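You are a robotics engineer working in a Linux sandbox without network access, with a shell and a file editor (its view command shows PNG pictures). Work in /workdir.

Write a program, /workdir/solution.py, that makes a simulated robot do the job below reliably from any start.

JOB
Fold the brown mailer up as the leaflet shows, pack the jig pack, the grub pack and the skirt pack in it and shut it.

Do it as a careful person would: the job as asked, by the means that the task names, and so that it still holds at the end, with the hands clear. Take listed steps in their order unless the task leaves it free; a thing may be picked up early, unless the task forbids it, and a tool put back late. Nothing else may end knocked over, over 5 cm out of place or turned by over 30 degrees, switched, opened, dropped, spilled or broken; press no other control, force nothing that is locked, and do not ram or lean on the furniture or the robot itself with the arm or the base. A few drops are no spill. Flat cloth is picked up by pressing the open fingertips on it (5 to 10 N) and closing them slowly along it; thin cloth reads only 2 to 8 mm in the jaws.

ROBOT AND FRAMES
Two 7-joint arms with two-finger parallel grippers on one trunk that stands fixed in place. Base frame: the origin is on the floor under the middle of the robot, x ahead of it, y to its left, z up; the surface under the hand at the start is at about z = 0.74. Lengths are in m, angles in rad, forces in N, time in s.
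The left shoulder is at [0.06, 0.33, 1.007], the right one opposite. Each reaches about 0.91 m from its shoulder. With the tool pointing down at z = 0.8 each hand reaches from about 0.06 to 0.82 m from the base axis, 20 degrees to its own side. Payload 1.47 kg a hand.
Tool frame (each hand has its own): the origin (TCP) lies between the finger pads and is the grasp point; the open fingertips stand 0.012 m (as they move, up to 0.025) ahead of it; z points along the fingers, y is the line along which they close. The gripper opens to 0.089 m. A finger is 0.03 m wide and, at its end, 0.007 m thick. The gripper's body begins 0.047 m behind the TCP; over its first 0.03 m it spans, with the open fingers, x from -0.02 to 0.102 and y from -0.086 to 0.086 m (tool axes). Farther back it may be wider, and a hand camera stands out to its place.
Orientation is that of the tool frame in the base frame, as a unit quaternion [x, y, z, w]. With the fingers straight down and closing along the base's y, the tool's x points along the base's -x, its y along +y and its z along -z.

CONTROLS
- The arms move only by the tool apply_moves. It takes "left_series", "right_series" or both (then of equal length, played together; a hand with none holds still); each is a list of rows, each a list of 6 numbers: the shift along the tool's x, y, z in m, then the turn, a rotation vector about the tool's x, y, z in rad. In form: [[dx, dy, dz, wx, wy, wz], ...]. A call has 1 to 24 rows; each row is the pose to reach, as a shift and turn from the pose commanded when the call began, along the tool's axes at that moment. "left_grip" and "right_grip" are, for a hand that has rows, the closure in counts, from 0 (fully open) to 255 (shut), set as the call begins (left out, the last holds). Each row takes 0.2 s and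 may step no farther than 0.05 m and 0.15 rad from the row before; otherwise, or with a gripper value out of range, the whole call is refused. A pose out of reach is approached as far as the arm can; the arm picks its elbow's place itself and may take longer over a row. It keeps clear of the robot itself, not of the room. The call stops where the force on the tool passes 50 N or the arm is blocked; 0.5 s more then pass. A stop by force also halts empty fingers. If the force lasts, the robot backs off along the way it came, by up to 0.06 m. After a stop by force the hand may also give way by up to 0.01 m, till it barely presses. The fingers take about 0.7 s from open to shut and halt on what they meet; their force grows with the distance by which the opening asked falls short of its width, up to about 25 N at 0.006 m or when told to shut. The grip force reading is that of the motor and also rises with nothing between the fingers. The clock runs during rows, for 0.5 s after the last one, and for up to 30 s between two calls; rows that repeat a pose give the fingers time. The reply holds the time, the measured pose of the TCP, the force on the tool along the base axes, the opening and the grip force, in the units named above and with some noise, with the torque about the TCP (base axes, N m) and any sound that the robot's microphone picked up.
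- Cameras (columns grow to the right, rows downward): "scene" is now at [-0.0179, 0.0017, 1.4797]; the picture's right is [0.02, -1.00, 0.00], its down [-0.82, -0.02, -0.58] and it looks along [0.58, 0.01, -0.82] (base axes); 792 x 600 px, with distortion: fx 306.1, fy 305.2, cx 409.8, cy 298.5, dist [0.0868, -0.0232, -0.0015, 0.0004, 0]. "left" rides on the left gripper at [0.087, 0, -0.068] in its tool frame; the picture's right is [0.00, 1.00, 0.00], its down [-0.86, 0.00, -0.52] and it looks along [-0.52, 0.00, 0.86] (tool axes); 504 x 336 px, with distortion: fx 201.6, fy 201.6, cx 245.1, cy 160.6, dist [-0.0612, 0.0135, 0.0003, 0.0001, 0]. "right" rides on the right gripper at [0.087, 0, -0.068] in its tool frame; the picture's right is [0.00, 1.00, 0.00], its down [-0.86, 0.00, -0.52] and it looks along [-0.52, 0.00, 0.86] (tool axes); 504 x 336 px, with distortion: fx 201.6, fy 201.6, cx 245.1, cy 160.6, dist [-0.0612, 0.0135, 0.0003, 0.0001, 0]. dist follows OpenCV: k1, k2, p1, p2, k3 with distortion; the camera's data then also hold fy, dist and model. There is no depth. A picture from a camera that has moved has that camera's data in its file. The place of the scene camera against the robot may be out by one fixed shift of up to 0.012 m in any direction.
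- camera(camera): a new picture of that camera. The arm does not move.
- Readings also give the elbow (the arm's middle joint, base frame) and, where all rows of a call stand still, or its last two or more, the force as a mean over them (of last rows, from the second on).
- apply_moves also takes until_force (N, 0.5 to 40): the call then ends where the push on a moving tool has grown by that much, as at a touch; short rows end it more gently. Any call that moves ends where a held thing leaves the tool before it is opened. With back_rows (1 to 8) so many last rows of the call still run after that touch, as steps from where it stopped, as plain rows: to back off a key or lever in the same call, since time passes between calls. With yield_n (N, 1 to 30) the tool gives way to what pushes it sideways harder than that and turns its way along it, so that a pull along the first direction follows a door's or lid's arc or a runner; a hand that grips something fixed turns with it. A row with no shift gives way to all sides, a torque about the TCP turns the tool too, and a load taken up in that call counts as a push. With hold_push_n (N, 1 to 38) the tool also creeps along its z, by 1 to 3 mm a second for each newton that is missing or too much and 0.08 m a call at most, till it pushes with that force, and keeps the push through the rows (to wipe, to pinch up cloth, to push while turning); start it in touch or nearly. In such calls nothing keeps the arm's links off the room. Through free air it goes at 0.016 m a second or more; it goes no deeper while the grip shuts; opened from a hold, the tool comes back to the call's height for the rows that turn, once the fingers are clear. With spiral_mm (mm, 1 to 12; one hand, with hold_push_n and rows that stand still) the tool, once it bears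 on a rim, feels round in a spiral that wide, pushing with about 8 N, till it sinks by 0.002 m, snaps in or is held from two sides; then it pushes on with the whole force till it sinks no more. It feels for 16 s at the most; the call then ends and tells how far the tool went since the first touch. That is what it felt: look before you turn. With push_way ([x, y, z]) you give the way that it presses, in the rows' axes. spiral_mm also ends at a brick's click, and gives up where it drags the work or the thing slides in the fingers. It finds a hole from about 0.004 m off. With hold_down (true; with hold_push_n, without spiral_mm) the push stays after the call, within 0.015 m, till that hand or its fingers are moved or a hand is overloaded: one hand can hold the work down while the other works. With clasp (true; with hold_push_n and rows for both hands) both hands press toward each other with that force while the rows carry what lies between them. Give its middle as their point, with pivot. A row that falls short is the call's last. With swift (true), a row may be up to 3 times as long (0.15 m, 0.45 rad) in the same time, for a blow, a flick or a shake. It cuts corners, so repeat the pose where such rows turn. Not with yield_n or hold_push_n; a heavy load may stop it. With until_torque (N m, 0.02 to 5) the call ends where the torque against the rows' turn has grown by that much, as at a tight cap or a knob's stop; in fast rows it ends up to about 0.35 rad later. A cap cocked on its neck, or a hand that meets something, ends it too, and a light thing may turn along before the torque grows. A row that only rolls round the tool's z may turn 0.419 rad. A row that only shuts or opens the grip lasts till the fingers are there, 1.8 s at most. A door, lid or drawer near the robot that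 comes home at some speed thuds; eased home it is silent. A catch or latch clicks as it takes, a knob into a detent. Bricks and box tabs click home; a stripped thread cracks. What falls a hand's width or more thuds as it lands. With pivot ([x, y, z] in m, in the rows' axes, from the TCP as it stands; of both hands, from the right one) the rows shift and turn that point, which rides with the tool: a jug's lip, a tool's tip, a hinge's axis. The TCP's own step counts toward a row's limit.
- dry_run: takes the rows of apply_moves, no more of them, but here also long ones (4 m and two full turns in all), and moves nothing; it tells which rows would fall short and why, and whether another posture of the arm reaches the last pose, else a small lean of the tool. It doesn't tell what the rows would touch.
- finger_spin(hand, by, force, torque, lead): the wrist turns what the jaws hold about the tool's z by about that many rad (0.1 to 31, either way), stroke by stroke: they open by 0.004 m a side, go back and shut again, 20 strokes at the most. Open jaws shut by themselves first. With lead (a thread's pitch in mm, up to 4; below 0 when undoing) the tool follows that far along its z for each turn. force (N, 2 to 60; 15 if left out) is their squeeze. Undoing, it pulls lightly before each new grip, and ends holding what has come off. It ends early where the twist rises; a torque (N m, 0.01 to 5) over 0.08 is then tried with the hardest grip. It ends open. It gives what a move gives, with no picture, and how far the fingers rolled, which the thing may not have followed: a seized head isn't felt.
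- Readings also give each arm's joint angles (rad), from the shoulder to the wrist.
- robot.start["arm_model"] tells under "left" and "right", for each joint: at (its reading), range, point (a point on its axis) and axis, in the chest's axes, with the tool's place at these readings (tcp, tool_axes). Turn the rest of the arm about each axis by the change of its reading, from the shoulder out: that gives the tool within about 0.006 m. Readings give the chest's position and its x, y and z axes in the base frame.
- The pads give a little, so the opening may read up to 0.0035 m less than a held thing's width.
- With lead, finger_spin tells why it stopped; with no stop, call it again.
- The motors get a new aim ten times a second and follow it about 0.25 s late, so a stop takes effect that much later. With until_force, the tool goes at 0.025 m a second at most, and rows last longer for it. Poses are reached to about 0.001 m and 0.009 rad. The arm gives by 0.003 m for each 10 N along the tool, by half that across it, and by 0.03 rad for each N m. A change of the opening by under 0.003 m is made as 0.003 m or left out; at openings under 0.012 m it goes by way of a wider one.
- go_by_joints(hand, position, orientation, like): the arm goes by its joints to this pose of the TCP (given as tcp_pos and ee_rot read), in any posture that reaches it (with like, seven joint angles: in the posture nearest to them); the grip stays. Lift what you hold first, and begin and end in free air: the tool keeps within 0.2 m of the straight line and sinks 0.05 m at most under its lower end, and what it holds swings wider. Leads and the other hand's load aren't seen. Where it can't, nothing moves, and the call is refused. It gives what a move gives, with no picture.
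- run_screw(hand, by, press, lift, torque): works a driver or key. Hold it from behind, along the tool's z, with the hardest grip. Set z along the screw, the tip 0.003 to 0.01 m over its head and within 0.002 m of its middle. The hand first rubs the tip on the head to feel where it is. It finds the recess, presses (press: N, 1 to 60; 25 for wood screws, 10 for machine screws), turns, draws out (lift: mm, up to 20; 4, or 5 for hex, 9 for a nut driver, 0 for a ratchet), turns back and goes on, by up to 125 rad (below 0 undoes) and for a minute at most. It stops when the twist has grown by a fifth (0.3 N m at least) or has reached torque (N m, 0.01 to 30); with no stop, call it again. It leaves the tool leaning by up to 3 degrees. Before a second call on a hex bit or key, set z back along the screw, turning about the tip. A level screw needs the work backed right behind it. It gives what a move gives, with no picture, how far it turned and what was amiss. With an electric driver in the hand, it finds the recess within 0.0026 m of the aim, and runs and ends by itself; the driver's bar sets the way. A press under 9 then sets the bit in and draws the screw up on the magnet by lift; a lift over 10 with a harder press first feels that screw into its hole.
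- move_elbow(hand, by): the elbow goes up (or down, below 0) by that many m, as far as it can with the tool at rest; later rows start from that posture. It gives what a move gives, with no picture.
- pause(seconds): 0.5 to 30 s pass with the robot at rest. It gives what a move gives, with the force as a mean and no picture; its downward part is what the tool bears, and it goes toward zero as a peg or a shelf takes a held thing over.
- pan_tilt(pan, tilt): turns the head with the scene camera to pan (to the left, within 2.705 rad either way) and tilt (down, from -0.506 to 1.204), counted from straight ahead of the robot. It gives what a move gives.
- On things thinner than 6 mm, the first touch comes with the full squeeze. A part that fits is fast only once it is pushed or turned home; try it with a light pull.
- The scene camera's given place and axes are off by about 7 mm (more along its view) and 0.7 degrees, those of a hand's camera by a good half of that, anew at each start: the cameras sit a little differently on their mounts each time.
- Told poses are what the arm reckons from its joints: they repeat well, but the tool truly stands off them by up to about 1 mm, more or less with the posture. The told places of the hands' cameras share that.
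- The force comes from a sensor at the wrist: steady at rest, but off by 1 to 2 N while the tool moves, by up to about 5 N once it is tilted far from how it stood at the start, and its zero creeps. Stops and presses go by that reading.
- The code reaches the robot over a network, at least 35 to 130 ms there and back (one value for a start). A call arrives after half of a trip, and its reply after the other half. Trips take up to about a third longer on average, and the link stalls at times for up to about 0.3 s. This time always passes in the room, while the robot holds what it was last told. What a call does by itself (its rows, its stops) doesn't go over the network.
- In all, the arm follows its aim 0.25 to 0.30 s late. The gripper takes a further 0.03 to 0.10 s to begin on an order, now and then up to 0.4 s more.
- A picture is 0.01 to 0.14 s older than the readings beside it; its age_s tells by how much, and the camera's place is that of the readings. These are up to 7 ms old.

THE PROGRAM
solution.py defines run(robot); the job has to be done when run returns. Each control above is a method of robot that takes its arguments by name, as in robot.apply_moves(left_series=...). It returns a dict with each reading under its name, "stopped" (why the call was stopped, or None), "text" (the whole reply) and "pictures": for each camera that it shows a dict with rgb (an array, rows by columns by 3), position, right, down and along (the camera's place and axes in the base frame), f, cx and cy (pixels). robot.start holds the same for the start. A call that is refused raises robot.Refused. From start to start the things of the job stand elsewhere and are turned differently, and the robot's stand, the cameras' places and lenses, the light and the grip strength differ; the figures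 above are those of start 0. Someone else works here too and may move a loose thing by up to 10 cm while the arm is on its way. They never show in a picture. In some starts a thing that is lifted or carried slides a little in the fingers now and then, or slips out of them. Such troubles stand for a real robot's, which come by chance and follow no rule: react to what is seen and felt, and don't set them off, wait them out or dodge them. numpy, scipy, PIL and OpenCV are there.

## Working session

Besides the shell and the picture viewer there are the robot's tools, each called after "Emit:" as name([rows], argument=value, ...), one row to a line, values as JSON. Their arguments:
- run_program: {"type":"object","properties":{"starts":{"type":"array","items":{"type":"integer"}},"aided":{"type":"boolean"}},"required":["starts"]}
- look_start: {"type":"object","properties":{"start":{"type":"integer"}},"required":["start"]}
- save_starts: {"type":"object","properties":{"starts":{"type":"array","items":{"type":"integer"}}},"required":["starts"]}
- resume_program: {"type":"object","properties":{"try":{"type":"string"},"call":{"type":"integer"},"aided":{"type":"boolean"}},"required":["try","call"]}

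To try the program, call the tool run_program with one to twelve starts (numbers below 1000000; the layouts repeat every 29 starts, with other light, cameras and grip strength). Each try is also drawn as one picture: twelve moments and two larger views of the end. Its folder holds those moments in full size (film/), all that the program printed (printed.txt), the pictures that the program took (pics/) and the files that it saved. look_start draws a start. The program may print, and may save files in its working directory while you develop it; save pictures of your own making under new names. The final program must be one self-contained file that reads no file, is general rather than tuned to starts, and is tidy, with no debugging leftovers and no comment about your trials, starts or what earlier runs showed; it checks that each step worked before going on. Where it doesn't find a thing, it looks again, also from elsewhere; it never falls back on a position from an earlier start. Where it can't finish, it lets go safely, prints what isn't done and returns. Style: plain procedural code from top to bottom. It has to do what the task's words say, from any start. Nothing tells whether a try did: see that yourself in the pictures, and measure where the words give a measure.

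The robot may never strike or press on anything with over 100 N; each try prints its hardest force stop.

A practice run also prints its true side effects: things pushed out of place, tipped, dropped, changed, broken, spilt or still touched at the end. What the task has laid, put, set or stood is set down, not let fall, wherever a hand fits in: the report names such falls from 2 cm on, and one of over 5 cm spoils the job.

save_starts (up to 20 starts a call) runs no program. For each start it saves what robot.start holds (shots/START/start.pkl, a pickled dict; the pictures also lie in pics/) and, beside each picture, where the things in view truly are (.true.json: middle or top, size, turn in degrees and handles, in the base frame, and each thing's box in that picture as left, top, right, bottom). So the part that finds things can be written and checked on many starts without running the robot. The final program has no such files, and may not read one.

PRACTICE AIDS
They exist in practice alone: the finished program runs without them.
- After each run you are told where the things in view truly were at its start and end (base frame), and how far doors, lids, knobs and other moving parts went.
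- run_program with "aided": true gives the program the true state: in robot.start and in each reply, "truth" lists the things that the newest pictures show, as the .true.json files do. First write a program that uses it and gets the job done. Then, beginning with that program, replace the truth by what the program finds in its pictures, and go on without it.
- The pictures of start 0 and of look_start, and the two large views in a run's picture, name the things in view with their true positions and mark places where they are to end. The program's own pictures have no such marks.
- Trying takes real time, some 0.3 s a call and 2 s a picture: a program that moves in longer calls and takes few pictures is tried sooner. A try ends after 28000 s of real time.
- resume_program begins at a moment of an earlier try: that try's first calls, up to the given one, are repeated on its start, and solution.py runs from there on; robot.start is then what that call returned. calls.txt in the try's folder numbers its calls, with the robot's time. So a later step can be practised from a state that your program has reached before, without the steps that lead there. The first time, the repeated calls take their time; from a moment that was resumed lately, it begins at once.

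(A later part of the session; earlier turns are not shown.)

```bash
cd /workdir/dev; cat start.py real.py main.py
```

```text
def begin(robot):
    W.update(robot=robot, reply=robot.start, arms=robot.start['arm_model'], chest=np.array(robot.start['chest position']), table=0.74,
             heard='', tint={}, mounts={name: np.zeros(6) for name in ('scene', 'left', 'right')},
             folds={name: 0.0 for name in PANELS}, fixed=['floor'], packs={}, carrying=None)
    W['aim'] = both(measured)


def give_up():
    """Lay a pack that is still held back where it was taken, and take the hands away."""
    back_off()
    if W['carrying']:
        shift(-1, max(0, W['table'] + 0.16 - W['aim'][-1][0][2]) * UP)
        move(-1, shifted(W['carrying'], 0.14 * UP), shifted(W['carrying'], 0.002 * UP), step=0.03)
        shift(-1, 0, width=0.066, rest=2)
        W['carrying'] = None
    stand_back()


def run(robot):
    begin(robot)
    steps = [('finding the blank', survey), ('folding the mailer up', fold_up), ('packing', fill), ('shutting the lid', shut)]
    try:
        while steps:
            steps[0][1]()
            steps.pop(0)
        print('The mailer is folded, packed and shut.')
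    except (Setback, robot.Refused) as trouble:
        print(f'Stopped, as {trouble}. Not done: ' + ', '.join(name for name, _ in steps) + '.')
        try:
            give_up()
        except (Setback, robot.Refused) as trouble:
            print(f'The hands could not be taken clear: {trouble}')

np.set_printoptions(precision=4,suppress=True,linewidth=220)
import time
LOG=open('log.txt','w'); T0=time.time()
def say(*a):
    LOG.write(' '.join(str(x) for x in a)+'\n'); LOG.flush()
QUIET={'hold'}
STATE=open('state.txt','w'); JOINTS=open('joints.txt','w')
def plain(x):
    if isinstance(x,np.ndarray): return ('ARR',x.tolist())
    if isinstance(x,dict): return {k:plain(v) for k,v in x.items()}
    if isinstance(x,(list,tuple)): return type(x)(plain(v) for v in x)
    return x.item() if isinstance(x,np.generic) else x
def arrays(x):
    if isinstance(x,tuple) and len(x)==2 and isinstance(x[0],str) and x[0]=='ARR': return np.array(x[1])
    if isinstance(x,dict): return {k:arrays(v) for k,v in x.items()}
    if isinstance(x,(list,tuple)): return type(x)(arrays(v) for v in x)
    return x
def resume(robot):
    RESUME=min(RESUMES,key=lambda r:abs(r[2]-robot.start['time_s']))
    W.update(arrays(RESUME[1])); W.update(robot=Count(robot),arms=MODEL,reply=robot.start,views=[]); W['robot'].n=RESUME[0]
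    if 'left_tcp_pos' not in robot.start: wait(0.5)
    note('resumed'); return RESUME[3]
LAST={}; TRUE={}; FRESH=set()
def short(n): return ''.join(w[0] for w in n.split()).upper() if n not in('lid',) else 'lid'
class Enough(Exception): pass
def note(tag,*a):
    if tag in QUIET: return
    ch=[]
    for n,x in TRUE.items():
        if 'now' in x and abs(x['now']-LAST.get(n,0))>0.9: ch.append('%s=%.0f'%(short(n),x['now'])); LAST[n]=x['now']
        if n=='brown mailer' or n.endswith('pack') or n=='order board':
            pose=(round(x['centre'][0],3),round(x['centre'][1],3),round(x['centre'][2],3),round(x['yaw']+90*(n=='brown mailer')),x['tilt'])
            if n.endswith('pack') and 'brown mailer' in TRUE:
                b=TRUE['brown mailer']; d=turn(UP,-b['yaw']-90)@(np.array(x['centre'])-[*b['centre'][:2],0.74])
                if abs(d[0])<0.08 and abs(d[1])<0.12:
                    pose=(*np.round(d,3).tolist(),round((x['yaw']-b['yaw'])%180-90),x['tilt'])
                    if n in LAST and np.all(np.abs(np.array(pose)-LAST[n])<(0.003,0.003,0.002,3,3)): continue
            if pose!=LAST.get(n): ch.append(n[:3]+str(pose).replace(' ','')); LAST[n]=pose
    STATE.write('%d %r\n'%(W['robot'].n,plain({k:v for k,v in W.items() if k not in('robot','reply','arms','views')}))); STATE.flush()
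    for h in('left','right'):
        e=np.round(W['reply'].get(h+'_elbow',LAST.get(h,np.zeros(3))),2)
        if np.abs(e-LAST.get(h,0)).max()>0.12: ch.append('elbow%s%s'%(h[0].upper(),e)); LAST[h]=e
    say('%5.1f'%W['reply']['time_s'],'#%d'%W['robot'].n,tag,*[np.round(x,1) if isinstance(x,np.ndarray) and np.abs(x).max()>0.9 else np.round(x,4) if isinstance(x,float) else x for x in a],' '.join(ch))
    if tag=='NOT DONE':
        LAST['fails',a[0]]=LAST.get(('fails',a[0]),0)+1
        if LAST['fails',a[0]]>=TRIES: raise Enough
    if tag=='DONE' and (a[0]==UNTIL or W['reply']['time_s']>LIMIT): raise Enough
NAMES={'front':'front wall','back':'back wall','lid':'lid','flap':'tuck flap'}
for h_ in('left','right'): NAMES.update({h_+' front ear':h_+' front ear',h_+' back ear':h_+' back ear',h_+' wing':h_+' lid wing',h_+' wall':h_+' outer wall',h_+' top':h_+' wall top',h_+' inner':h_+' inner wall'})
def seen():
    if 'brown mailer' not in TRUE: return note('seen',W['box'].round(3).tolist(),' '.join('%s %.0f'%(short(v),W['folds'][k]) for k,v in NAMES.items() if abs(W['folds'][k])>6))
    b=TRUE['brown mailer']; e=W['box']-[b['centre'][0],b['centre'][1],b['yaw']+90]
    note('seen',np.round(e*[1000,1000,1],1).tolist(),' '.join('%s %.0f/%.0f'%(short(v),W['folds'][k],TRUE[v]['now']) for k,v in NAMES.items() if v in FRESH and abs(W['folds'][k]-TRUE[v]['now'])>4))
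class Count:
    def __init__(s,r): s.r=r; s.n=0; s.start=r.start; s.Refused=r.Refused; s.last=None
    def __getattr__(s,k):
        def f(**kw):
            s.n+=1
            try: r=getattr(s.r,k)(**kw)
            except s.Refused as e: s.n-=1; say('   REFUSED',k,str(e)[:300]); raise
            if k!='camera' or s.last!='camera': FRESH.clear()
            s.last=k
            if 'left_joint angles' in r: JOINTS.write('%d %s %s\n'%(s.n,k,' '.join('%.3f'%x for h in('left','right') for x in [*r[h+'_joint angles'],*r[h+'_elbow'],*r[h+'_tcp_pos']]))); JOINTS.flush()
            if 'right_elbow' in r and r['right_elbow'][1]<-0.335 and s.n>1: say('   ELBOW #%d'%s.n,r['right_elbow'])
            for x in r.get('truth',[]): n=x['name'].replace('brown mailer ',''); TRUE[n]=x; FRESH.add(n)
            for key,v in r.items():
                if key.split('_',1)[-1] not in('tcp_pos','ee_rot','ft_force','ft_torque','width','grasp_force','joint angles','elbow','mean force') and key not in('taken','text','pictures','truth','time_s','chest position','chest axes','head pan, tilt') and v and 'joints allow' not in key and 'stop' not in key[:4] and k!='dry_run': say('   NOTE #%d'%s.n,key,':',str(v)[:200])
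            return r
        return f
def err(s):
    p,R=measured(s); p0,R0=W['aim'][s]
    return 'err %s %.1f'%(np.round((p-p0)*1000,1),np.degrees(np.linalg.norm(rotvec(R@R0.T))))
def snap(*cams):
    for c in cams: W['robot'].camera(camera=c)
TRIES=2; UNTIL=None; LIMIT=1100
whole=run
def run(robot):
    try: main(robot)
    except Setback as e: note('SETBACK',e,force(1),force(-1))
    except Enough: pass
    say('real %.0f s'%(time.time()-T0))
MODEL={'left': {'at': [1.32121, -0.36774, -0.78714, 2.13454, -0.26861, 1.2816, -2.49792], 'range': [[-3.05433, 3.05433], [-2.02458, 2.05949], [-3.05433, 3.05433], [-0.05236, 3.15905], [-3.05433, 3.05433], [-1.65806, 3.10669], [-3.05433, 3.05433]], 'point': [[0.06, 0.33, 0.0], [0.06, 0.33, 0.0], [0.034, 0.4321, 0.2734], [0.0786, 0.4077, 0.2867], [0.37, 0.2135, 0.2611], [0.37, 0.2135, 0.2611], [0.4307, 0.1676, 0.1642]], 'axis': [[0.0, 0.0, -1.0], [0.969, 0.247, 0.0], [0.0888, -0.3484, -0.9331], [0.5207, 0.8149, -0.2547], [-0.7652, 0.5778, 0.2841], [0.6025, 0.7981, -0.0001], [-0.0008, 0.0008, 1.0]], 'slides': [False, False, False, False, False, False, False], 'tcp': [0.4308, 0.1675, 0.0144], 'tool_axes': [[-1.0, 0.003, -0.0008], [0.003, 1.0, -0.0008], [0.0008, -0.0008, -1.0]]}, 'right': {'at': [0.64455, -0.18378, -0.39078, 2.09527, -0.07435, 1.21772, -2.85588], 'range': [[-3.05433, 3.05433], [-2.02458, 2.05949], [-3.05433, 3.05433], [-0.05236, 3.15905], [-3.05433, 3.05433], [-1.65806, 3.10669], [-3.05433, 3.05433]], 'point': [[0.06, -0.33, 0.0], [0.06, -0.33, 0.0], [0.0172, -0.3622, 0.2881], [0.0674, -0.3495, 0.2969], [0.403, -0.257, 0.251], [0.403, -0.257, 0.251], [0.4759, -0.2356, 0.1539]], 'axis': [[0.0, 0.0, 1.0], [-0.6008, 0.7994, 0.0], [-0.1461, -0.1098, 0.9832], [-0.2561, 0.9641, 0.0696], [0.9003, 0.2641, -0.346], [-0.2816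, 0.9595, -0.0001], [-0.0001, -0.0002, -1.0]], 'slides': [False, False, False, False, False, False, False], 'tcp': [0.4759, -0.2356, 0.0041], 'tool_axes': [[-1.0, 0.0002, 0.0001], [0.0002, 1.0, -0.0001], [-0.0001, -0.0002, -1.0]]}}
def main(robot):
    which=resume(robot)
    if 'start2' in which:
        s=-1
        def nn(*a): note(*a, force(s), err(s), opening(s), W['reply']['right_grasp_force'], [(short(k),TRUE[k]['now']) for k in ('right wall top','right inner wall','right outer wall','right front ear','right back ear','front wall','back wall') if k in FRESH])
        wait(0.5); nn('start')
        move(s, astride(s, 0.028), width=0, rest=3); nn('squeeze')
        move(s, astride(s, 0.018), step=0.004, rest=2); nn('press')
        for lean in (2,4,0,-2,-4,0):
            move(s, tipped(s,astride(s,0.018),(0,0.1045,0.075),(s,0,0),lean), rest=2); nn('lean',lean)
        move(s, astride(s, 0.028), step=0.004, rest=2); nn('up')
        move(s, astride(s, 0.028), width=0.03, rest=2); nn('open')
        move(s, astride(s, 0.021), step=0.004, rest=2); nn('low')
        move(s, astride(s, 0.021), width=0, rest=3); nn('squeeze')
        move(s, astride(s, 0.021), width=0.0105, rest=3); nn('closed')
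        move(s, astride(s, 0.014), step=0.004, rest=2); nn('press')
    else:
        look(); fill(); shut()
```

```bash
cd /workdir/dev; sed -n 1,380p stages.py
```

```text
DOWN = (0, 0, -1)
FRONT_HINGE = np.array([-0.0665, 0, 0.0015])
BACK_HINGE = np.array([0.0665, 0, 0.0015])
SLOTS = {'jig': 0.056, 'grub': -0.056, 'skirt': 0.0}


def lookout(s, heading=None):
    heading = heading or 73 * s
    x = np.array([cos(heading), sin(heading), 0])
    return np.array([0.48 - 0.06 * (heading > 90), 0.17 + 0.22 * s, W['table'] + 0.32]), frame(-UP - 0.2 * x, x)


def stand_back():
    paths = {}
    for s in HAND:
        rise = max(0, W['table'] + 0.25 - W['aim'][s][0][2])
        paths[s] = [shifted(W['aim'][s], rise * UP), lookout(s)]
    try:
        move_both(paths, widths={s: 0.088 for s in HAND if s == 1 or not W['carrying']})
    except Setback:
        if any(measured(s)[0][2] < W['table'] + 0.24 for s in HAND):
            raise
    for s in HAND:
        swing(s, lookout(s))


def back_off():
    """Loosen the fingers, unless they carry a pack, and draw each low hand back along them."""
    for s in HAND:
        p, R = measured(s)
        if p[2] < W['table'] + 0.28:
            loosen = 0.0015 < opening(s) < 0.05 and not (s == -1 and W['carrying'])
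            move(s, (p, R), rest=2, width=opening(s) + 0.015 if loosen else None)
            W['aim'][s] = measured(s)
            shift(s, -0.07 * R[:, 2], step=0.02)


def inspect(doubtful=()):
    stand_back()
    try:
        look(doubtful)
    except Setback:
        for s in HAND:
            swing(s, lookout(s, 135))
        look([name for name in PANELS if name not in W['fixed']])
        stand_back()


def survey():
    """Find the flat blank and the table's edge, and gauge the cameras' mounts on the blank."""
    for heading in (135, 110, 150):
        for s in HAND:
            swing(s, lookout(s, heading))
        views = snapshots(('left', 'right'))
        for s in HAND:
            swing(s, lookout(s))
        views += snapshots()
        W['mounts'] = {name: np.zeros(6) for name in W['mounts']}
        W['box'], _, miss = fit(views, search_blank(views), {}, {}, tuple(W['mounts']), (14, 12, 8, 5, 3, 3, 3))
        W['edge'] = table_edge([view for view in views if view['name'] != 'scene'])
        seen()
        if W['edge'] and np.median(np.abs(miss)) < 0.5 and all(well_seen([view], W['box'], {}, fit([view], W['box'], {}, {}, (), (3,))[2]) for view in views):
            return
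    raise Setback('the blank or the edge of the table was not found')


def bear_down(hands, push, zero):
    """Lower these hands until each presses on the table with this force."""
    for _ in range(8):
        missing = {s: push * UP - (force(s) - zero[s]) for s in hands}
        note('hold', *[force(s) - zero[s] for s in hands])
        if all(m[2] < 0.2 * push for m in missing.values()):
            return
        paths = {}
        for s, m in missing.items():
            inward = unit(np.array([0.06, 0.33 * s, 0]) - W['aim'][s][0] * [1, 1, 0])
            ahead = m[2] * (0.0002 * inward - 0.00065 * UP) - 0.0003 * m * [1, 1, 0]
            paths[s] = [shifted(W['aim'][s], ahead * min(1, 0.007 / np.linalg.norm(ahead)))]
        move_both(paths, step=0.004, rest=2)
    raise Setback('the mailer could not be pressed down')


def touching(s, u, v, z, x):
    """Pose in which the shut fingers just touch the flat card."""
    pose = at(s, (u, v, 0.003), z, x)
    return shifted(pose, UP * (0.015 * abs(pose[1][2, 0]) + 0.006 * abs(pose[1][2, 1])))


def press_on(poses, push, height=0.16):
    move_both({s: [shifted(p, height * UP)] for s, p in poses.items()}, widths={s: 0 for s in poses})
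    check_unmoved()
    move_both({s: [shifted(p, 0.03 * UP), shifted(p, 0.004 * UP)] for s, p in poses.items()}, rest=2)
    zero = {s: force(s) for s in poses}
    move_both({s: [p, shifted(p, -0.0004 * push * UP)] for s, p in poses.items()}, step=0.003, rest=2)
    bear_down(poses, push, zero)


def hold(s, u, v, z, x, push=14.0):
    W['held'] = touching(s, u, v, z, x)
    press_on({s: W['held']}, push)


def let_go(s, rise=0.16):
    pose = W['held']
    move(s, pose, shifted(pose, 0.004 * UP), step=0.01)
    move(s, shifted(pose, rise * UP))


def from_shoulder(s, p):
    return np.hypot(p[0] - 0.06, p[1] - 0.33 * s)


def leading(s, goal):
    """1 if this side of the blank has to go toward the front to reach the goal, else -1."""
    start = W['box']
    before, ahead = spot(s, (0, 0.175, 0)), way(s, (1, 0, 0))
    W['box'] = goal
    travel = (spot(s, (0, 0.175, 0)) - before) @ (ahead + way(s, (1, 0, 0)))
    W['box'] = start
    return 1 if travel < 0 else -1


def slide_to(goal):
    """Push the flat blank with a fingertip in a corner between side flap and ear on either side."""
    def fingertip(s, clear=0.0):
        p = np.array([ends[s] * (0.068 + clear), 0.177 + clear, 0])
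        tilt = np.interp(from_shoulder(s, spot(s, p)), [0.2, 0.32, 0.6, 0.74], [-20, 0, 0, 26])
        pose = at(s, p, (sin(tilt), 0, -cos(tilt)), (1, 0, 0), corner=-0.015 * ends[s])
        return shifted(pose, UP * 0.03 * max(0, -ends[s] * sin(tilt)))

    start = W['box'].copy()
    ends = {s: leading(s, goal) for s in HAND}
    press_on({s: fingertip(s, 0.009) for s in ends}, 1.5, 0.1)
    sink = {s: (measured(s)[0] - fingertip(s, 0.009)[0] + 0.0008) * UP for s in ends}
    note('touch', sink)
    move_both({s: [shifted(fingertip(s, 0.009), sink[s])] for s in ends})
    paths = {s: [] for s in ends}
    for k in np.linspace(0, 1, 9):
        W['box'] = start + k * (goal - start)
        for s in ends:
            paths[s].append(shifted(fingertip(s), sink[s]))
    move_both(paths, step=0.012, rest=2)
    note('slid', force(1), force(-1), ends)
    move_both({s: [shifted(fingertip(s, 0.004), 0.004 * UP), shifted(fingertip(s, 0.004), 0.14 * UP)] for s in ends})


def bring_to_edge():
    goal = np.array([W['edge'] + np.interp(W['edge'], [0.25, 0.39], [0.109, 0.101]), 0.19, 0])
    for _ in range(6):
        if np.all(np.abs(W['box'] - goal) < [0.006, 0.02, 4]):
            return
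        direct = all(leading(s, goal) == 1 for s in HAND)
        slide_to(goal if direct else goal + (0.06, 0, 0))
        inspect()
    raise Setback('the blank could not be slid to the table edge')


def overbend(s, push, hinge, zero, corner=0.015, goal=145):
    extra = 0.0
    for _ in range(6):
        p = tip_in_box(s, corner=corner)
        angle = np.degrees(np.arctan2(p[2] - 0.0033, (p[0] - hinge) * np.sign(hinge)))
        felt = np.linalg.norm(force(s) - zero)
        note('overbend', round(angle, 1), force(s) - zero)
        if angle > goal - 2 or felt > 12:
            break
        extra += min(0.005, 0.0012 * (goal - angle))
        move(s, shifted(push(138), -extra * UP), step=0.003, rest=2)
    wait(4)
    note('held')


def front_wall(s=-1):
    def push(a, r=0.060):
        lean = np.interp(a, [45, 90, 135], [np.interp(W['box'][0], [0.355, 0.4], [26, 38]), 25, 3])
        radial, out = np.array([-cos(a), 0, sin(a)]), np.array([-sin(a), 0, -cos(a)])
        back = np.array([-sin(lean), 0, cos(lean)])
        p = 0.0735 * radial - np.interp(a, [0, 25], [0.024, 0.0735 - r]) * back if a < 90 - lean else r * radial
        return at(s, FRONT_HINGE + p + 0.0015 * out + (0, 0.07, 0), -back + (0, -0.12, 0), (1, 0, 0), corner=0.015)

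    bring_to_edge()
    hold(-s, 0.016, 0.0, (0, -0.5, -0.87), (1, 0, 0), 15)
    before = at(s, (-0.149, 0.07, -0.02), (0.1, -0.12, -1), (1, 0, 0), corner=0.015)
    move(s, shifted(before, 0.15 * UP), width=0)
    move(s, before, shifted(push(0), way(s, (-0.003, 0, -0.003))), step=0.03, rest=2)
    zero = force(s)
    move(s, shifted(push(12), way(s, (-0.001, 0, 0))), push(25), step=0.008, rest=2)
    note('front 25', force(s) - zero)
    move(s, *[push(a) for a in range(34, 139, 8)], rest=2)
    overbend(s, push, -0.0665, zero)
    move(s, *[push(a) for a in range(138, 70, -16)], shifted(push(70), 0.1 * UP))
    note('front wall')
    let_go(-s)


def tipped(s, pose, point, axis, angle):
    """A pose turned about a line that is given in the mailer's frame."""
    about, step = spot(s, np.array(point)), turn(way(s, axis), angle)
    return about + step @ (pose[0] - about), step @ pose[1]


def grip_front(s):
    upright = at(s, (-0.0665, 0.04, 0.044), (0, -sin(38), -cos(38)), (0, -1, 0))
    pose = tipped(s, upright, FRONT_HINGE, (0, -s, 0), np.clip(94 - W['folds']['front'], 0, 12))
    move(s, shifted(pose, 0.14 * UP), width=0.05)
    check_unmoved()
    move(s, shifted(pose, 0.05 * UP), pose, rest=2)
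    zero = force(s)
    move(s, pose, width=0, rest=3)
    note('gripped', force(s) - zero, opening(s))
    check_grip(s)
    move(s, upright, rest=2)
    bear_down([s], 3.0, {s: zero})


def check_grip(s):
    if not 0.0013 < opening(s) < 0.008:
        raise Setback('the card is not between the fingers')


def release_front(s):
    shift(s, 0.0015 * UP)
    shift(s, 0, width=0.05, rest=2)
    shift(s, 0.14 * UP)


def work_place(y, yaw=0):
    return np.array([np.clip(0.46, W['edge'] + 0.104, W['edge'] + 0.184), y, yaw])


def carry_to(s, goal):
    """Take the mailer by its front wall, draw it to the goal and keep hold of it there."""
    grip_front(s)
    p, R = W['aim'][s]
    start, centre, path = W['box'], spot(s, np.zeros(3)), []
    for k in np.linspace(0, 1, 7):
        W['box'], step = start + k * (goal - start), turn(UP, k * (goal[2] - start[2]))
        path.append((spot(s, 0.004 * UP) + step @ (p - centre), step @ R))
    move(s, *path, shifted(path[-1], -0.004 * UP), step=0.02)
    note('carried', force(s), opening(s))
    check_grip(s)
    W['folds']['front'] = 90
    look()
    if np.any(np.abs(W['box'] - goal) > (0.012, 0.02, 4)):
        raise Setback('the mailer has slipped in the fingers')


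def rolled(s, angle, foot):
    """Pose in which the hand on the front wall tips the mailer onto its own side, about a line foot from the middle."""
    return tipped(s, W['aim'][s], (0, foot, 0), (-s, 0, 0), angle)


def behind(a, r, v, gap):
    return BACK_HINGE + turn((0, -1, 0), a) @ (r, v, -gap)


def hook(s, a, out=0.0):
    """Shut fingers under the side edge of the tuck flap, with the back wall raised by a."""
    z = unit((np.interp(a, [15, 60, 105], [-0.05, 0.05, -0.1]), -0.82, -0.57))
    p = behind(a, 0.236, 0.0925 + out, np.interp(a, [20, 70], [0.0, 0.007])) + 0.025 * z
    p[2] = max(p[2], 0.028)
    return at(s, p, z, (0, -1, 0), corner=np.interp(a, [20, 80], [0.015, 0.0]))


def raise_back(s=1):
    """Tip the blank, get a finger under the tuck flap and lift the back wall for the first time."""
    carry_to(-s, work_place(0.17, 20))
    level = W['aim'][-s]
    move(s, shifted(hook(s, 5, 0.04), 0.14 * UP), width=0)
    move(s, hook(s, 5, 0.04))
    move(-s, rolled(-s, 12, 0.26), step=0.012, rest=2)
    note('tilted', force(-s))
    move(s, hook(s, 5), hook(s, 11), rest=2)
    move(-s, level, step=0.008, rest=2)
    note('level', force(s), force(-s))
    release_front(-s)
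    hold(-s, 0.0, 0.05, (0.15, -0.5, -0.85), (0, 1, 0), 15)
    note('holding', force(s))
    move(s, *[hook(s, a) for a in np.linspace(20, 95, 11)], step=0.025, rest=4)
    note('back up', force(s), force(-s))
    move(s, *[hook(s, a) for a in range(87, 20, -9)], hook(s, 24, 0.06))
    note('back released')
    let_go(-s)


def crease_back(s=1):
    def press(a, r=0.06):
        z = (np.interp(a, [105, 135], [-0.5, -0.05]), np.interp(a, [110, 130], [-0.6, -0.2]), -1)
        return at(s, behind(a, r, 0.065, 0.007), z, (0, -1, 0))

    if np.any(np.abs(W['box'] - work_place(0.17, 18)) > (0.025, 0.03, 8)):
        carry_to(-s, work_place(0.17, 20))
        release_front(-s)
        inspect()
    start = W['folds']['back'] - 9
    hold(-s, 0.0, 0.235, (0, -0.4, -0.92), (0, 1, 0))
    move(s, shifted(hook(s, start, 0.1), 0.06 * UP), width=0)
    move(s, hook(s, start, 0.06), hook(s, start), rest=2)
    zero = force(s)
    move(s, *[hook(s, a) for a in np.linspace(start, 105, 9)])
    note('back 105', force(s) - zero)
    move(s, press(110, 0.23), press(112, 0.15), press(117, 0.12), press(123, 0.09), press(129), press(135), press(138), step=0.02, rest=2)
    overbend(s, press, 0.0665, zero, 0.0)
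    move(s, press(135), press(120), press(105), *[shifted(press(105), way(s, by)) for by in ((0.06, 0.02, 0), (0.08, 0.16, 0.05))], step=0.02)
    note('back wall')
    let_go(-s)


def ears(s, peak=162):
    z, x = (0, -0.8, -0.6), (1, 0, 0)

    def finger(end, a, clear=0.0):
        """Fingertip against the outside of the ear at this end, when that is folded in by a."""
        along, normal = np.array([-end * sin(a), cos(a), 0]), np.array([end * cos(a), sin(a), 0])
        corner = (0.069 * end, 0.105, 0.024) + 0.046 * along + (0.0015 + 0.005 * sin(a) + clear) * normal
        return at(s, corner + (0.015 * end * np.clip(cos(a) * 3, -1, 1), 0, 0), z, x)

    carry_to(-s, work_place(0.22 - 0.03 * s))
    out = way(s, (0, 0.06, 0.02))
    move(s, shifted(finger(1, 0, 0.02), out + way(s, (0, 0.03, 0.1))), width=0)
    for end in (1, -1):
        start = finger(end, 0, 0.02)
        move(s, shifted(start, out), start, *[finger(end, a) for a in np.linspace(0, peak, 12)], rest=8)
        note('ear in', force(s))
        move(s, *[finger(end, a) for a in (145, 125, 105, 85, 65)], shifted(finger(end, 65), out + way(s, (0, 0.02, 0))))
        note('ear')
    release_front(-s)


def pad(s, v, h, lean, tilt, width, finger):
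    """Tip of the outer (1) or inner (-1) finger at v, h; leaning outward and tilted to the front."""
    x = np.array([cos(tilt), 0, sin(tilt)])
    z = np.array([sin(tilt) * cos(lean), -sin(lean), -cos(tilt) * cos(lean)])
    return at(s, (-0.003 - 0.016 * sin(lean), v, h), z, x, width, (0, finger, 0))


def side_up(s):
    def raising(a):
        lean, tilt = np.interp(a, [30, 90], [42, 8]), np.interp(a, [20, 70], [0, 28])
        v, h = 0.108 + 0.151 * cos(a) + 0.0015 * sin(a), 0.151 * sin(a)
        reach = np.interp(a, [12, 30], [0.022, 0.016])
        return pad(s, v - reach * sin(lean), max(h - reach * cos(lean), 0.009), lean, tilt, 0.06, 1)

    first = shifted(raising(8), way(s, (0, 0.075, 0)))
    move(s, shifted(first, 0.12 * UP), width=0.06)
    level = W['aim'][-s]
    move(-s, rolled(-s, 7, 0.1095 if HAND[-s] + ' wall' in W['fixed'] else 0.26), step=0.01)
    note('rolled', force(-s))
    move(s, shifted(raising(8), way(s, (0, 0.03, 0.06))), shifted(raising(8), way(s, (0, 0.03, 0))), raising(8), raising(14), rest=2)
    note('under', force(s))
    move(-s, level, step=0.005, rest=2)
    note('level', force(s), force(-s))
    move(s, *[raising(a) for a in np.linspace(14, 90, 11)], rest=2)
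    note('wall up', force(s))
    move(s, *[raising(a) for a in (80, 70, 60, 50)], shifted(raising(50), way(s, (0, 0.02, 0.04))))
    note('wall free', force(s))


def hold_lid(s):
    """Take the lid by its top corner and hold the back wall upright with it, so that the back ear lies low."""
    def corner(angle, back=0.0):
        z = np.array([0, -cos(30), -sin(30)])
        upright = at(s, np.array([0.0665, 0.062, 0.189]) - back * z, z, UP)
        return tipped(s, upright, BACK_HINGE, (0, -s, 0), angle - 90)

    angle = W['folds']['back']
    move(s, shifted(W['aim'][s], way(s, (0, 0.08, 0.04))), corner(angle, 0.12), width=0.088)
    check_unmoved()
    move(s, corner(angle), rest=1)
    zero = force(s)
    move(s, corner(angle), width=0, rest=4)
    note('lid gripped', force(s) - zero, opening(s))
    check_grip(s)
    move(s, *[corner(a) for a in np.linspace(angle, 91, 5)], step=0.01, rest=2)
    note('lid upright', force(s) - zero)
    bear_down([s], 2.5, {s: zero})
    W['folds']['back'] = 90
    look()
```

```bash
cd /workdir/dev; sed -n 380,740p stages.py
```

```text
def release_lid(s):
    shift(s, 0.001 * UP)
    shift(s, 0, width=0.05, rest=2)
    shift(s, -0.1 * W['aim'][s][1][:, 2])


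def astride(s, h):
    """Fingers on either side of the rolled side wall, tilted so that the camera clears the lid."""
    return at(s, (-0.003, 0.1045, h), (sin(26), 0, -cos(26)), (1, 0, 0))


def side_roll(s):
    def inner(v, h, lean, width=0.07):
        return pad(s, v, h, lean, 26 + lean / 8, width, -1)

    def raising(a):
        return inner(0.108 + 0.12 * cos(a) + 0.012 * sin(a), 0.12 * sin(a) - 0.012 * cos(a), np.interp(a, [40, 90], [55, 45]))

    def rolling(top, lean, r=0.035):
        a = top + np.interp(top, [0, 20], [0, 15])
        v = 0.108 - 0.007 * sin(top) - r * sin(a) + 0.0015 * cos(a) + 0.004 * max(0, cos(a))
        return inner(v, 0.0745 + 0.007 * cos(top) + r * cos(a) + 0.005 * sin(a), lean)

    def nn(*a): note(*a, force(s), err(s), opening(s))

    W['heard'] = ''
    move(s, shifted(raising(36), way(s, (0, 0.035, 0.06))), width=0.07)
    move(s, shifted(raising(36), way(s, (0, 0.035, 0))), *[raising(a) for a in np.linspace(36, 90, 7)], rest=2)
    nn('wall up')
    move(s, rolling(0, 45), rolling(20, 58), rolling(40, 50), rolling(56, 42), rolling(75, 30), rolling(90, 22), step=0.008, rest=2)
    nn('over')
    for a, lean, r in ((30, 12, 0.036), (45, 4, 0.038), (60, 0, 0.042), (68, 0, 0.054)):
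        v, h = 0.101 - (r + 0.007) * cos(a) - 0.0015 * sin(a), 0.0745 - r * sin(a) + 0.005 * cos(a)
        w = (0.1105 - v) / cos(lean) + 0.002
        move(s, inner(v, h, lean, w), width=w, step=0.006, rest=2)
        nn('down', a)
    for w, h in ((0.027, 0.027), (0.019, 0.03)):
        move(s, inner(0.112 - w, h, 0, w), width=w, rest=2)
        nn('in', w)
    for h in (0.033, 0.037, 0.027, 0.037, 0.027, 0.037):
        move(s, astride(s, h), width=0, step=0.002, rest=3)
        nn('squeeze')
        if opening(s) < 0.012:
            break
    if opening(s) > 0.014:
        raise Setback('the inner wall has not gone down')
    move(s, astride(s, 0.028), step=0.004)
    move(s, astride(s, 0.028), width=0.0105, rest=3)
    nn('closed')
    for h in np.arange(0.018, -0.006, -0.004):
        move(s, astride(s, h), step=0.004, rest=2)
        nn('press')
        if W['heard'].count('click') > 1 or force(s)[2] > 30:
            break
    move(s, astride(s, 0.025), step=0.004, rest=2)
    nn('unloaded')
    move(s, astride(s, 0.025), width=0.03, rest=2)
    nn('opened')
    move(s, shifted(astride(s, 0.13), way(s, (-0.04, 0, 0))))
    note('side')


def side_wall(s):
    first = 'back' not in W['fixed']
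    carry_to(-s, work_place(0.23, 28) if first else work_place(0.15))
    if W['folds'][HAND[s] + ' wall'] < 28:
        side_up(s)
        W['folds'][HAND[s] + ' wall'] = 39
    if first:
        move(s, shifted(W['aim'][s], 0.1 * UP), lookout(s), width=0.088)
        release_front(-s)
        hold_lid(-s)
    side_roll(s)
    if first:
        release_lid(-s)
    else:
        release_front(-s)


LID_HINGE = np.array([0.0665, 0, 0.074])


def on_lid(lid):
    """Axes of the lid when shut by this angle: away from its inner face, sideways, along it."""
    return turn((0, -1, 0), lid) @ np.diag([-1.0, 1, 1])


def both(pose_of):
    return {s: pose_of(s) for s in HAND}


def fold_wings(peak=96):
    def pinch(s, w, back=0.0):
        out = np.array([-sin(w), cos(w), 0])
        z = -sin(30) * out - cos(30) * UP
        return at(s, LID_HINGE + (0, 0.097, 0.089) + 0.037 * out - back * z, z, -out)

    move_both(both(lambda s: [pinch(s, 0, 0.14)]), widths={1: 0.06, -1: 0.06})
    check_unmoved()
    move_both(both(lambda s: [pinch(s, 0, 0.04), pinch(s, 0)]), rest=1)
    move_both(both(lambda s: [pinch(s, 0)]), rest=4, widths={1: 0, -1: 0})
    note('wings gripped', opening(1), opening(-1), force(1), force(-1))
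    move_both(both(lambda s: [pinch(s, w) for w in np.linspace(0, peak, 15)]), rest=5)
    note('wings in', force(1), force(-1))
    move_both(both(lambda s: [pinch(s, w) for w in np.linspace(peak, 52, 7)]))
    move_both(both(lambda s: [pinch(s, 52)]), rest=2, widths={1: 0.03, -1: 0.03})
    move_both(both(lambda s: [pinch(s, 52, 0.06), shifted(pinch(s, 52, 0.1), way(s, (0, 0.06, 0)))]))
    note('wings')


def fold_flap(s=1, peak=122):
    def pinch(a, back=0.0, sink=0.0):
        along = on_lid(a)[:, 2]
        z = -sin(38) * along - (0, cos(38), 0)
        return at(s, LID_HINGE + (0, 0.066, 0.130 - sink) + 0.04 * along - back * z, z, -along)

    move(s, pinch(0, 0.08), width=0.07)
    check_unmoved()
    move(s, pinch(0), rest=1)
    move(s, pinch(0), width=0, rest=4)
    note('flap gripped', opening(s), force(s))
    move(s, *[pinch(a, 0, 0.005) for a in np.linspace(0, peak, 15)], rest=5)
    note('flap in', force(s))
    move(s, *[pinch(a, 0, 0.002) for a in np.linspace(peak, 65, 7)], pinch(60))
    move(s, pinch(60), width=0.03, rest=2)
    move(s, pinch(60, 0.08), shifted(pinch(60, 0.1), 0.05 * UP))
    note('flap')


def squeeze_flap(s=1):
    """Roll the flap down with one finger and squeeze it to the lid with the other behind that."""
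    def front(a, width, r=0.045):
        inward, side, along = on_lid(a).T
        return at(s, LID_HINGE + (0, 0, 0.130) + r * along - 0.0015 * inward, DOWN, (0, -1, 0), width, (-1, 0, 0))

    move(s, shifted(front(50, 0.06), 0.06 * UP), width=0.06)
    check_unmoved()
    move(s, *[front(a, 0.06) for a in range(50, 131, 10)], step=0.01, rest=2)
    note('flap down', force(s))
    for a in (145, 160, 172):
        width = 0.045 * sin(a) + 0.004
        move(s, front(a, width), width=width, step=0.005, rest=2)
        note('flap squeezed', a, force(s), opening(s))
    move(s, front(180, 0.003, 0.04), width=0.003, rest=12)
    note('flap flat', force(s), opening(s))
    move(s, front(140, 0.04, 0.04), width=0.04, step=0.01, rest=2)
    move(s, front(110, 0.06), front(90, 0.06), shifted(front(90, 0.06), 0.05 * UP), width=0.06, step=0.015)
    note('flap free')


def wings_in(goal=58):
    def finger(s, lid, gap=0.0, sink=0.0):
        out, side, along = on_lid(lid).T
        z = -cos(25) * side - sin(25) * along
        return at(s, LID_HINGE + (0.092 - sink) * along + 0.007 * out + (0.1015 + gap) * side, z, -out)

    move_both(both(lambda s: [shifted(finger(s, 0, 0.09), 0.05 * UP), finger(s, 0, 0.05)]), widths={1: 0, -1: 0}, rest=2)
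    check_unmoved()
    zero = both(force)
    gap = -0.003
    move_both(both(lambda s: [finger(s, 0, gap)]), step=0.008, rest=2)
    for _ in range(5):
        push = np.mean([(force(s) - zero[s]) @ way(s, (0, 1, 0)) for s in zero])
        note('clasp', gap, force(1) - zero[1], force(-1) - zero[-1])
        if push > 10:
            break
        gap -= 0.00025 * (13 - push)
        move_both(both(lambda s: [finger(s, 0, gap)]), rest=2)
    for lids in ((0, 5, 10, 15, 20), (26, 32, 38), np.linspace(44, goal, 4)):
        move_both(both(lambda s: [finger(s, lid, gap, 0.003) for lid in lids]), step=0.008, rest=2)
        note('lid', lids[-1], force(1) - zero[1], force(-1) - zero[-1])
    move_both(both(lambda s: [finger(s, goal - 8, gap), finger(s, goal - 16, gap), finger(s, goal - 16, 0.01), finger(s, goal - 16, 0.06)]), step=0.01)
    note('wings inside')


def tuck_in(s=1):
    def guide(lid, flap, clear=0.0):
        inward, side, along = on_lid(lid + flap).T
        p = LID_HINGE + 0.13 * on_lid(lid)[:, 2] + np.interp(lid, [55, 76], [0.046, 0.016]) * along - (0.0015 + clear) * inward + 0.02 * side
        return at(s, p, (np.interp(lid + flap, [90, 135, 180], [-0.15, 0.2, 0.5]), -0.5, -0.87), (1, 0, 0), corner=0.015)

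    def presser(lid, clear=0.0):
        inward, side, along = on_lid(lid).T
        p = LID_HINGE + 0.05 * along - (0.001 + clear) * inward + 0.008 * side
        return at(-s, p, (np.interp(lid, [40, 90], [-0.2, 0.0]), -0.45, -0.89), (1, 0, 0), corner=-0.015)

    move_both({s: [shifted(guide(38, 55, 0.05), 0.03 * UP + way(s, (0, 0.08, 0))), guide(38, 55, 0.04)],
               -s: [shifted(presser(38, 0.03), 0.05 * UP + way(-s, (0, 0.08, 0))), presser(38, 0.03)]})
    check_unmoved()
    for part in (((38, 55), (42, 68), (46, 82)), ((49, 96), (51, 108), (53, 118)), ((58, 118), (62, 116)), ((66, 112), (71, 107)), ((76, 102),)):
        move_both({s: [guide(lid, flap) for lid, flap in part], -s: [presser(lid) for lid, flap in part]}, step=0.008, rest=2)
        note('tuck', part[-1], force(s), force(-s))
    move(s, shifted(guide(76, 102), way(s, (-0.03, 0, 0.008))), shifted(guide(76, 102), way(s, (-0.05, 0.1, 0.08))))
    note('guide away')
    for lid in (82, 88, 92, 95, 98):
        move(-s, presser(lid), step=0.006, rest=2)
        note('shut', lid, force(-s))
    move(-s, presser(88), presser(80), shifted(presser(80), 0.12 * UP), step=0.02)
    note('shut')


def gripping(R, middle):
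    """Tool pose for a pack with this middle and these axes (x along it, z down)."""
    tool = frame(R @ (-0.12, 0, 1), R[:, 0])
    return middle + R @ (0.008, 0, 0.001) - tip_length(0.046) * tool[:, 2], tool


def over_slot(v):
    """Poses on the way to a place on the mailer's floor, v left of its middle: before, above and at it."""
    lean = 16 * np.sign(v)
    R = frame(way(1, (0, sin(lean), -cos(lean))), way(1, (-1, 0, 0)))
    down = gripping(R, spot(1, (0.008, v, 0.012 + 0.023 * abs(sin(lean)))))
    above = shifted(down, -0.11 * R[:, 2])
    return shifted(above, way(1, (-0.03, 0, 0.03))), above, down


def beside():
    return gripping(frame(DOWN, way(1, (-1, 1, 0))), spot(1, (0, -0.28, 0.16)))


def look_inside():
    """Bring the right hand's camera over the floor of the mailer and note where the packs lie."""
    move(-1, at(1, (-0.04, -0.055, 0.19), (0, 0.27, -1), (0, 1, 0)))
    views = snapshots(('right',))
    W['packs'] = {name: find_pack(views, name) for name in SLOTS}
    note('packs', {k: v and (in_box(v[0]).round(3).tolist(), round(v[1])) for k, v in W['packs'].items()})
    move(-1, beside())


def seek_pack(name):
    found = find_pack(W['views'], name)
    for x, y in ((0.42, -0.2), (0.55, -0.2), (0.42, 0.0)):
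        if found is None:
            swing(-1, (np.array([x, y, W['table'] + 0.32]), frame(DOWN, (-1, 1, 0))))
            found = find_pack(snapshots(('scene', 'right')), name)
    return found


def pick_pack(name, s=-1):
    """Pick a pack up across its width; False if it is not to be seen outside the mailer."""
    for _ in range(5):
        found = seek_pack(name)
        if found is None or np.all(np.abs(in_box(found[0])[:2]) < (0.07, 0.11)):
            return False
        middle, yaw = found
        note('pack seen', middle, round(yaw, 1))
        bearing = np.degrees(np.arctan2(middle[1] + 0.33, middle[0] - 0.06))
        heading = bearing - 20 + (yaw - bearing + 20) % 180
        pose = gripping(frame(DOWN, (cos(heading), sin(heading), 0)), middle)
        hover = shifted(pose, 0.14 * UP)
        if np.linalg.norm(hover[0] - W['aim'][s][0]) < 0.02 and np.linalg.norm(rotvec(hover[1].T @ W['aim'][s][1])) < 0.2:
            break
        if np.linalg.norm(in_box(middle)) < 0.3:
            swing(s, shifted(hover, 0.14 * UP))
        swing(s, hover, 0.14)
        W['views'] = snapshots(('right',))
    else:
        raise Setback(f'the {name} pack does not stay in one place')
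    move(s, hover, shifted(pose, 0.03 * UP), pose, rest=1, width=0.066)
    move(s, pose, width=0.04, rest=3)
    note('pack gripped', opening(s), force(s))
    W['carrying'] = pose
    check_pack()
    move(s, shifted(pose, 0.04 * UP), hover, step=0.03)
    return True


def check_pack(s=-1):
    if not 0.043 < opening(s) < 0.05:
        W['carrying'] = None
        raise Setback('no pack is between the fingers')


def lay_pack(v, s=-1):
    before, above, down = over_slot(v)
    move(s, before, step=0.04)
    note('pack over', opening(s), force(s))
    check_pack()
    check_unmoved()
    near = shifted(down, 0.18 * (above[0] - down[0]))
    move(s, above, near, down, step=0.015, rest=2)
    note('pack down', opening(s), force(s))
    move(s, down, width=0.051, rest=2)
    W['carrying'] = None
    move(s, near, above, before, step=0.025)


def put_pack(name):
    in_hand = W['carrying'] or pick_pack(name)
    swing(-1, beside())
    if in_hand:
        lay_pack(SLOTS[name])
    look_inside()


def stowed(name):
    """Whether the pack lies flat on the mailer's floor, clear of where the wings and the tuck flap come down."""
    if not W['packs'].get(name):
        return False
    middle, yaw = W['packs'][name]
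    u, v, _ = in_box(middle)
    along, across = abs(cos(yaw - W['box'][2])), abs(sin(yaw - W['box'][2]))
    return u - 0.0475 * along - 0.023 * across > -0.052 and u < 0.03 and abs(v) + 0.0475 * across + 0.023 * along < 0.093


def persist(what, step, outcome, done=None):
    """Repeat a step until a look confirms it; outcome gives folds as (angle expected, least that will do)."""
    for _ in range(4):
        try:
            step()
            W['folds'].update({name: angles[0] for name, angles in outcome.items()})
            finished = True
        except (Setback, W['robot'].Refused) as trouble:
            print(f'Trying again to {what}: {trouble}')
            note('TROUBLE', trouble)
            finished = False
            back_off()
        inspect(list(outcome))
        if (finished or not done) and all(W['folds'][name] > angles[1] for name, angles in outcome.items()) and (not done or done()):
            note('DONE', what)
            return
        note('NOT DONE', what)
    raise Setback(f'could not {what}')


def fold_ears(s):
    persist(f'fold the {HAND[s]} ears in', lambda: ears(s), {HAND[s] + ' front ear': (91, 65), HAND[s] + ' back ear': (87, 65)})


def fold_side(s):
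    side = HAND[s]
    persist(f'fold the {side} side wall', lambda: side_wall(s), {side + ' wall': (90, 80), side + ' top': (83, 60), side + ' inner': (97, 75)})
    firm = {'front': 90, 'back': 90, side + ' wall': 90, side + ' top': 83, side + ' inner': 97, side + ' front ear': 90, side + ' back ear': 90}
    W['folds'].update(firm)
    W['fixed'] += firm


def fold_up():
    persist('fold the front wall', front_wall, {'front': (85, 72)})
    persist('raise the back wall', raise_back, {'back': (36, 24)})
    persist('fold the back wall', crease_back, {'back': (84, 70)})
    fold_ears(1)
    fold_ears(-1)
    fold_side(-1)
    fold_side(1)


def fill():
    for name in SLOTS:
        persist(f'pack the {name} pack', lambda: put_pack(name), {}, lambda: stowed(name))


def shut():
    persist('fold the wings of the lid', fold_wings, {'left wing': (50, 30), 'right wing': (50, 30)})
    persist('fold the tuck flap', fold_flap, {'flap': (54, 40)})
    persist('crease the tuck flap', squeeze_flap, {'flap': (100, 80)})
    persist('put the wings inside', wings_in, {'lid': (40, 28), 'left wing': (88, 72), 'right wing': (88, 72)})
    persist('shut the lid', tuck_in, {'lid': (90, 85), 'flap': (98, 80), 'left wing': (89, 80), 'right wing': (89, 80)})
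```

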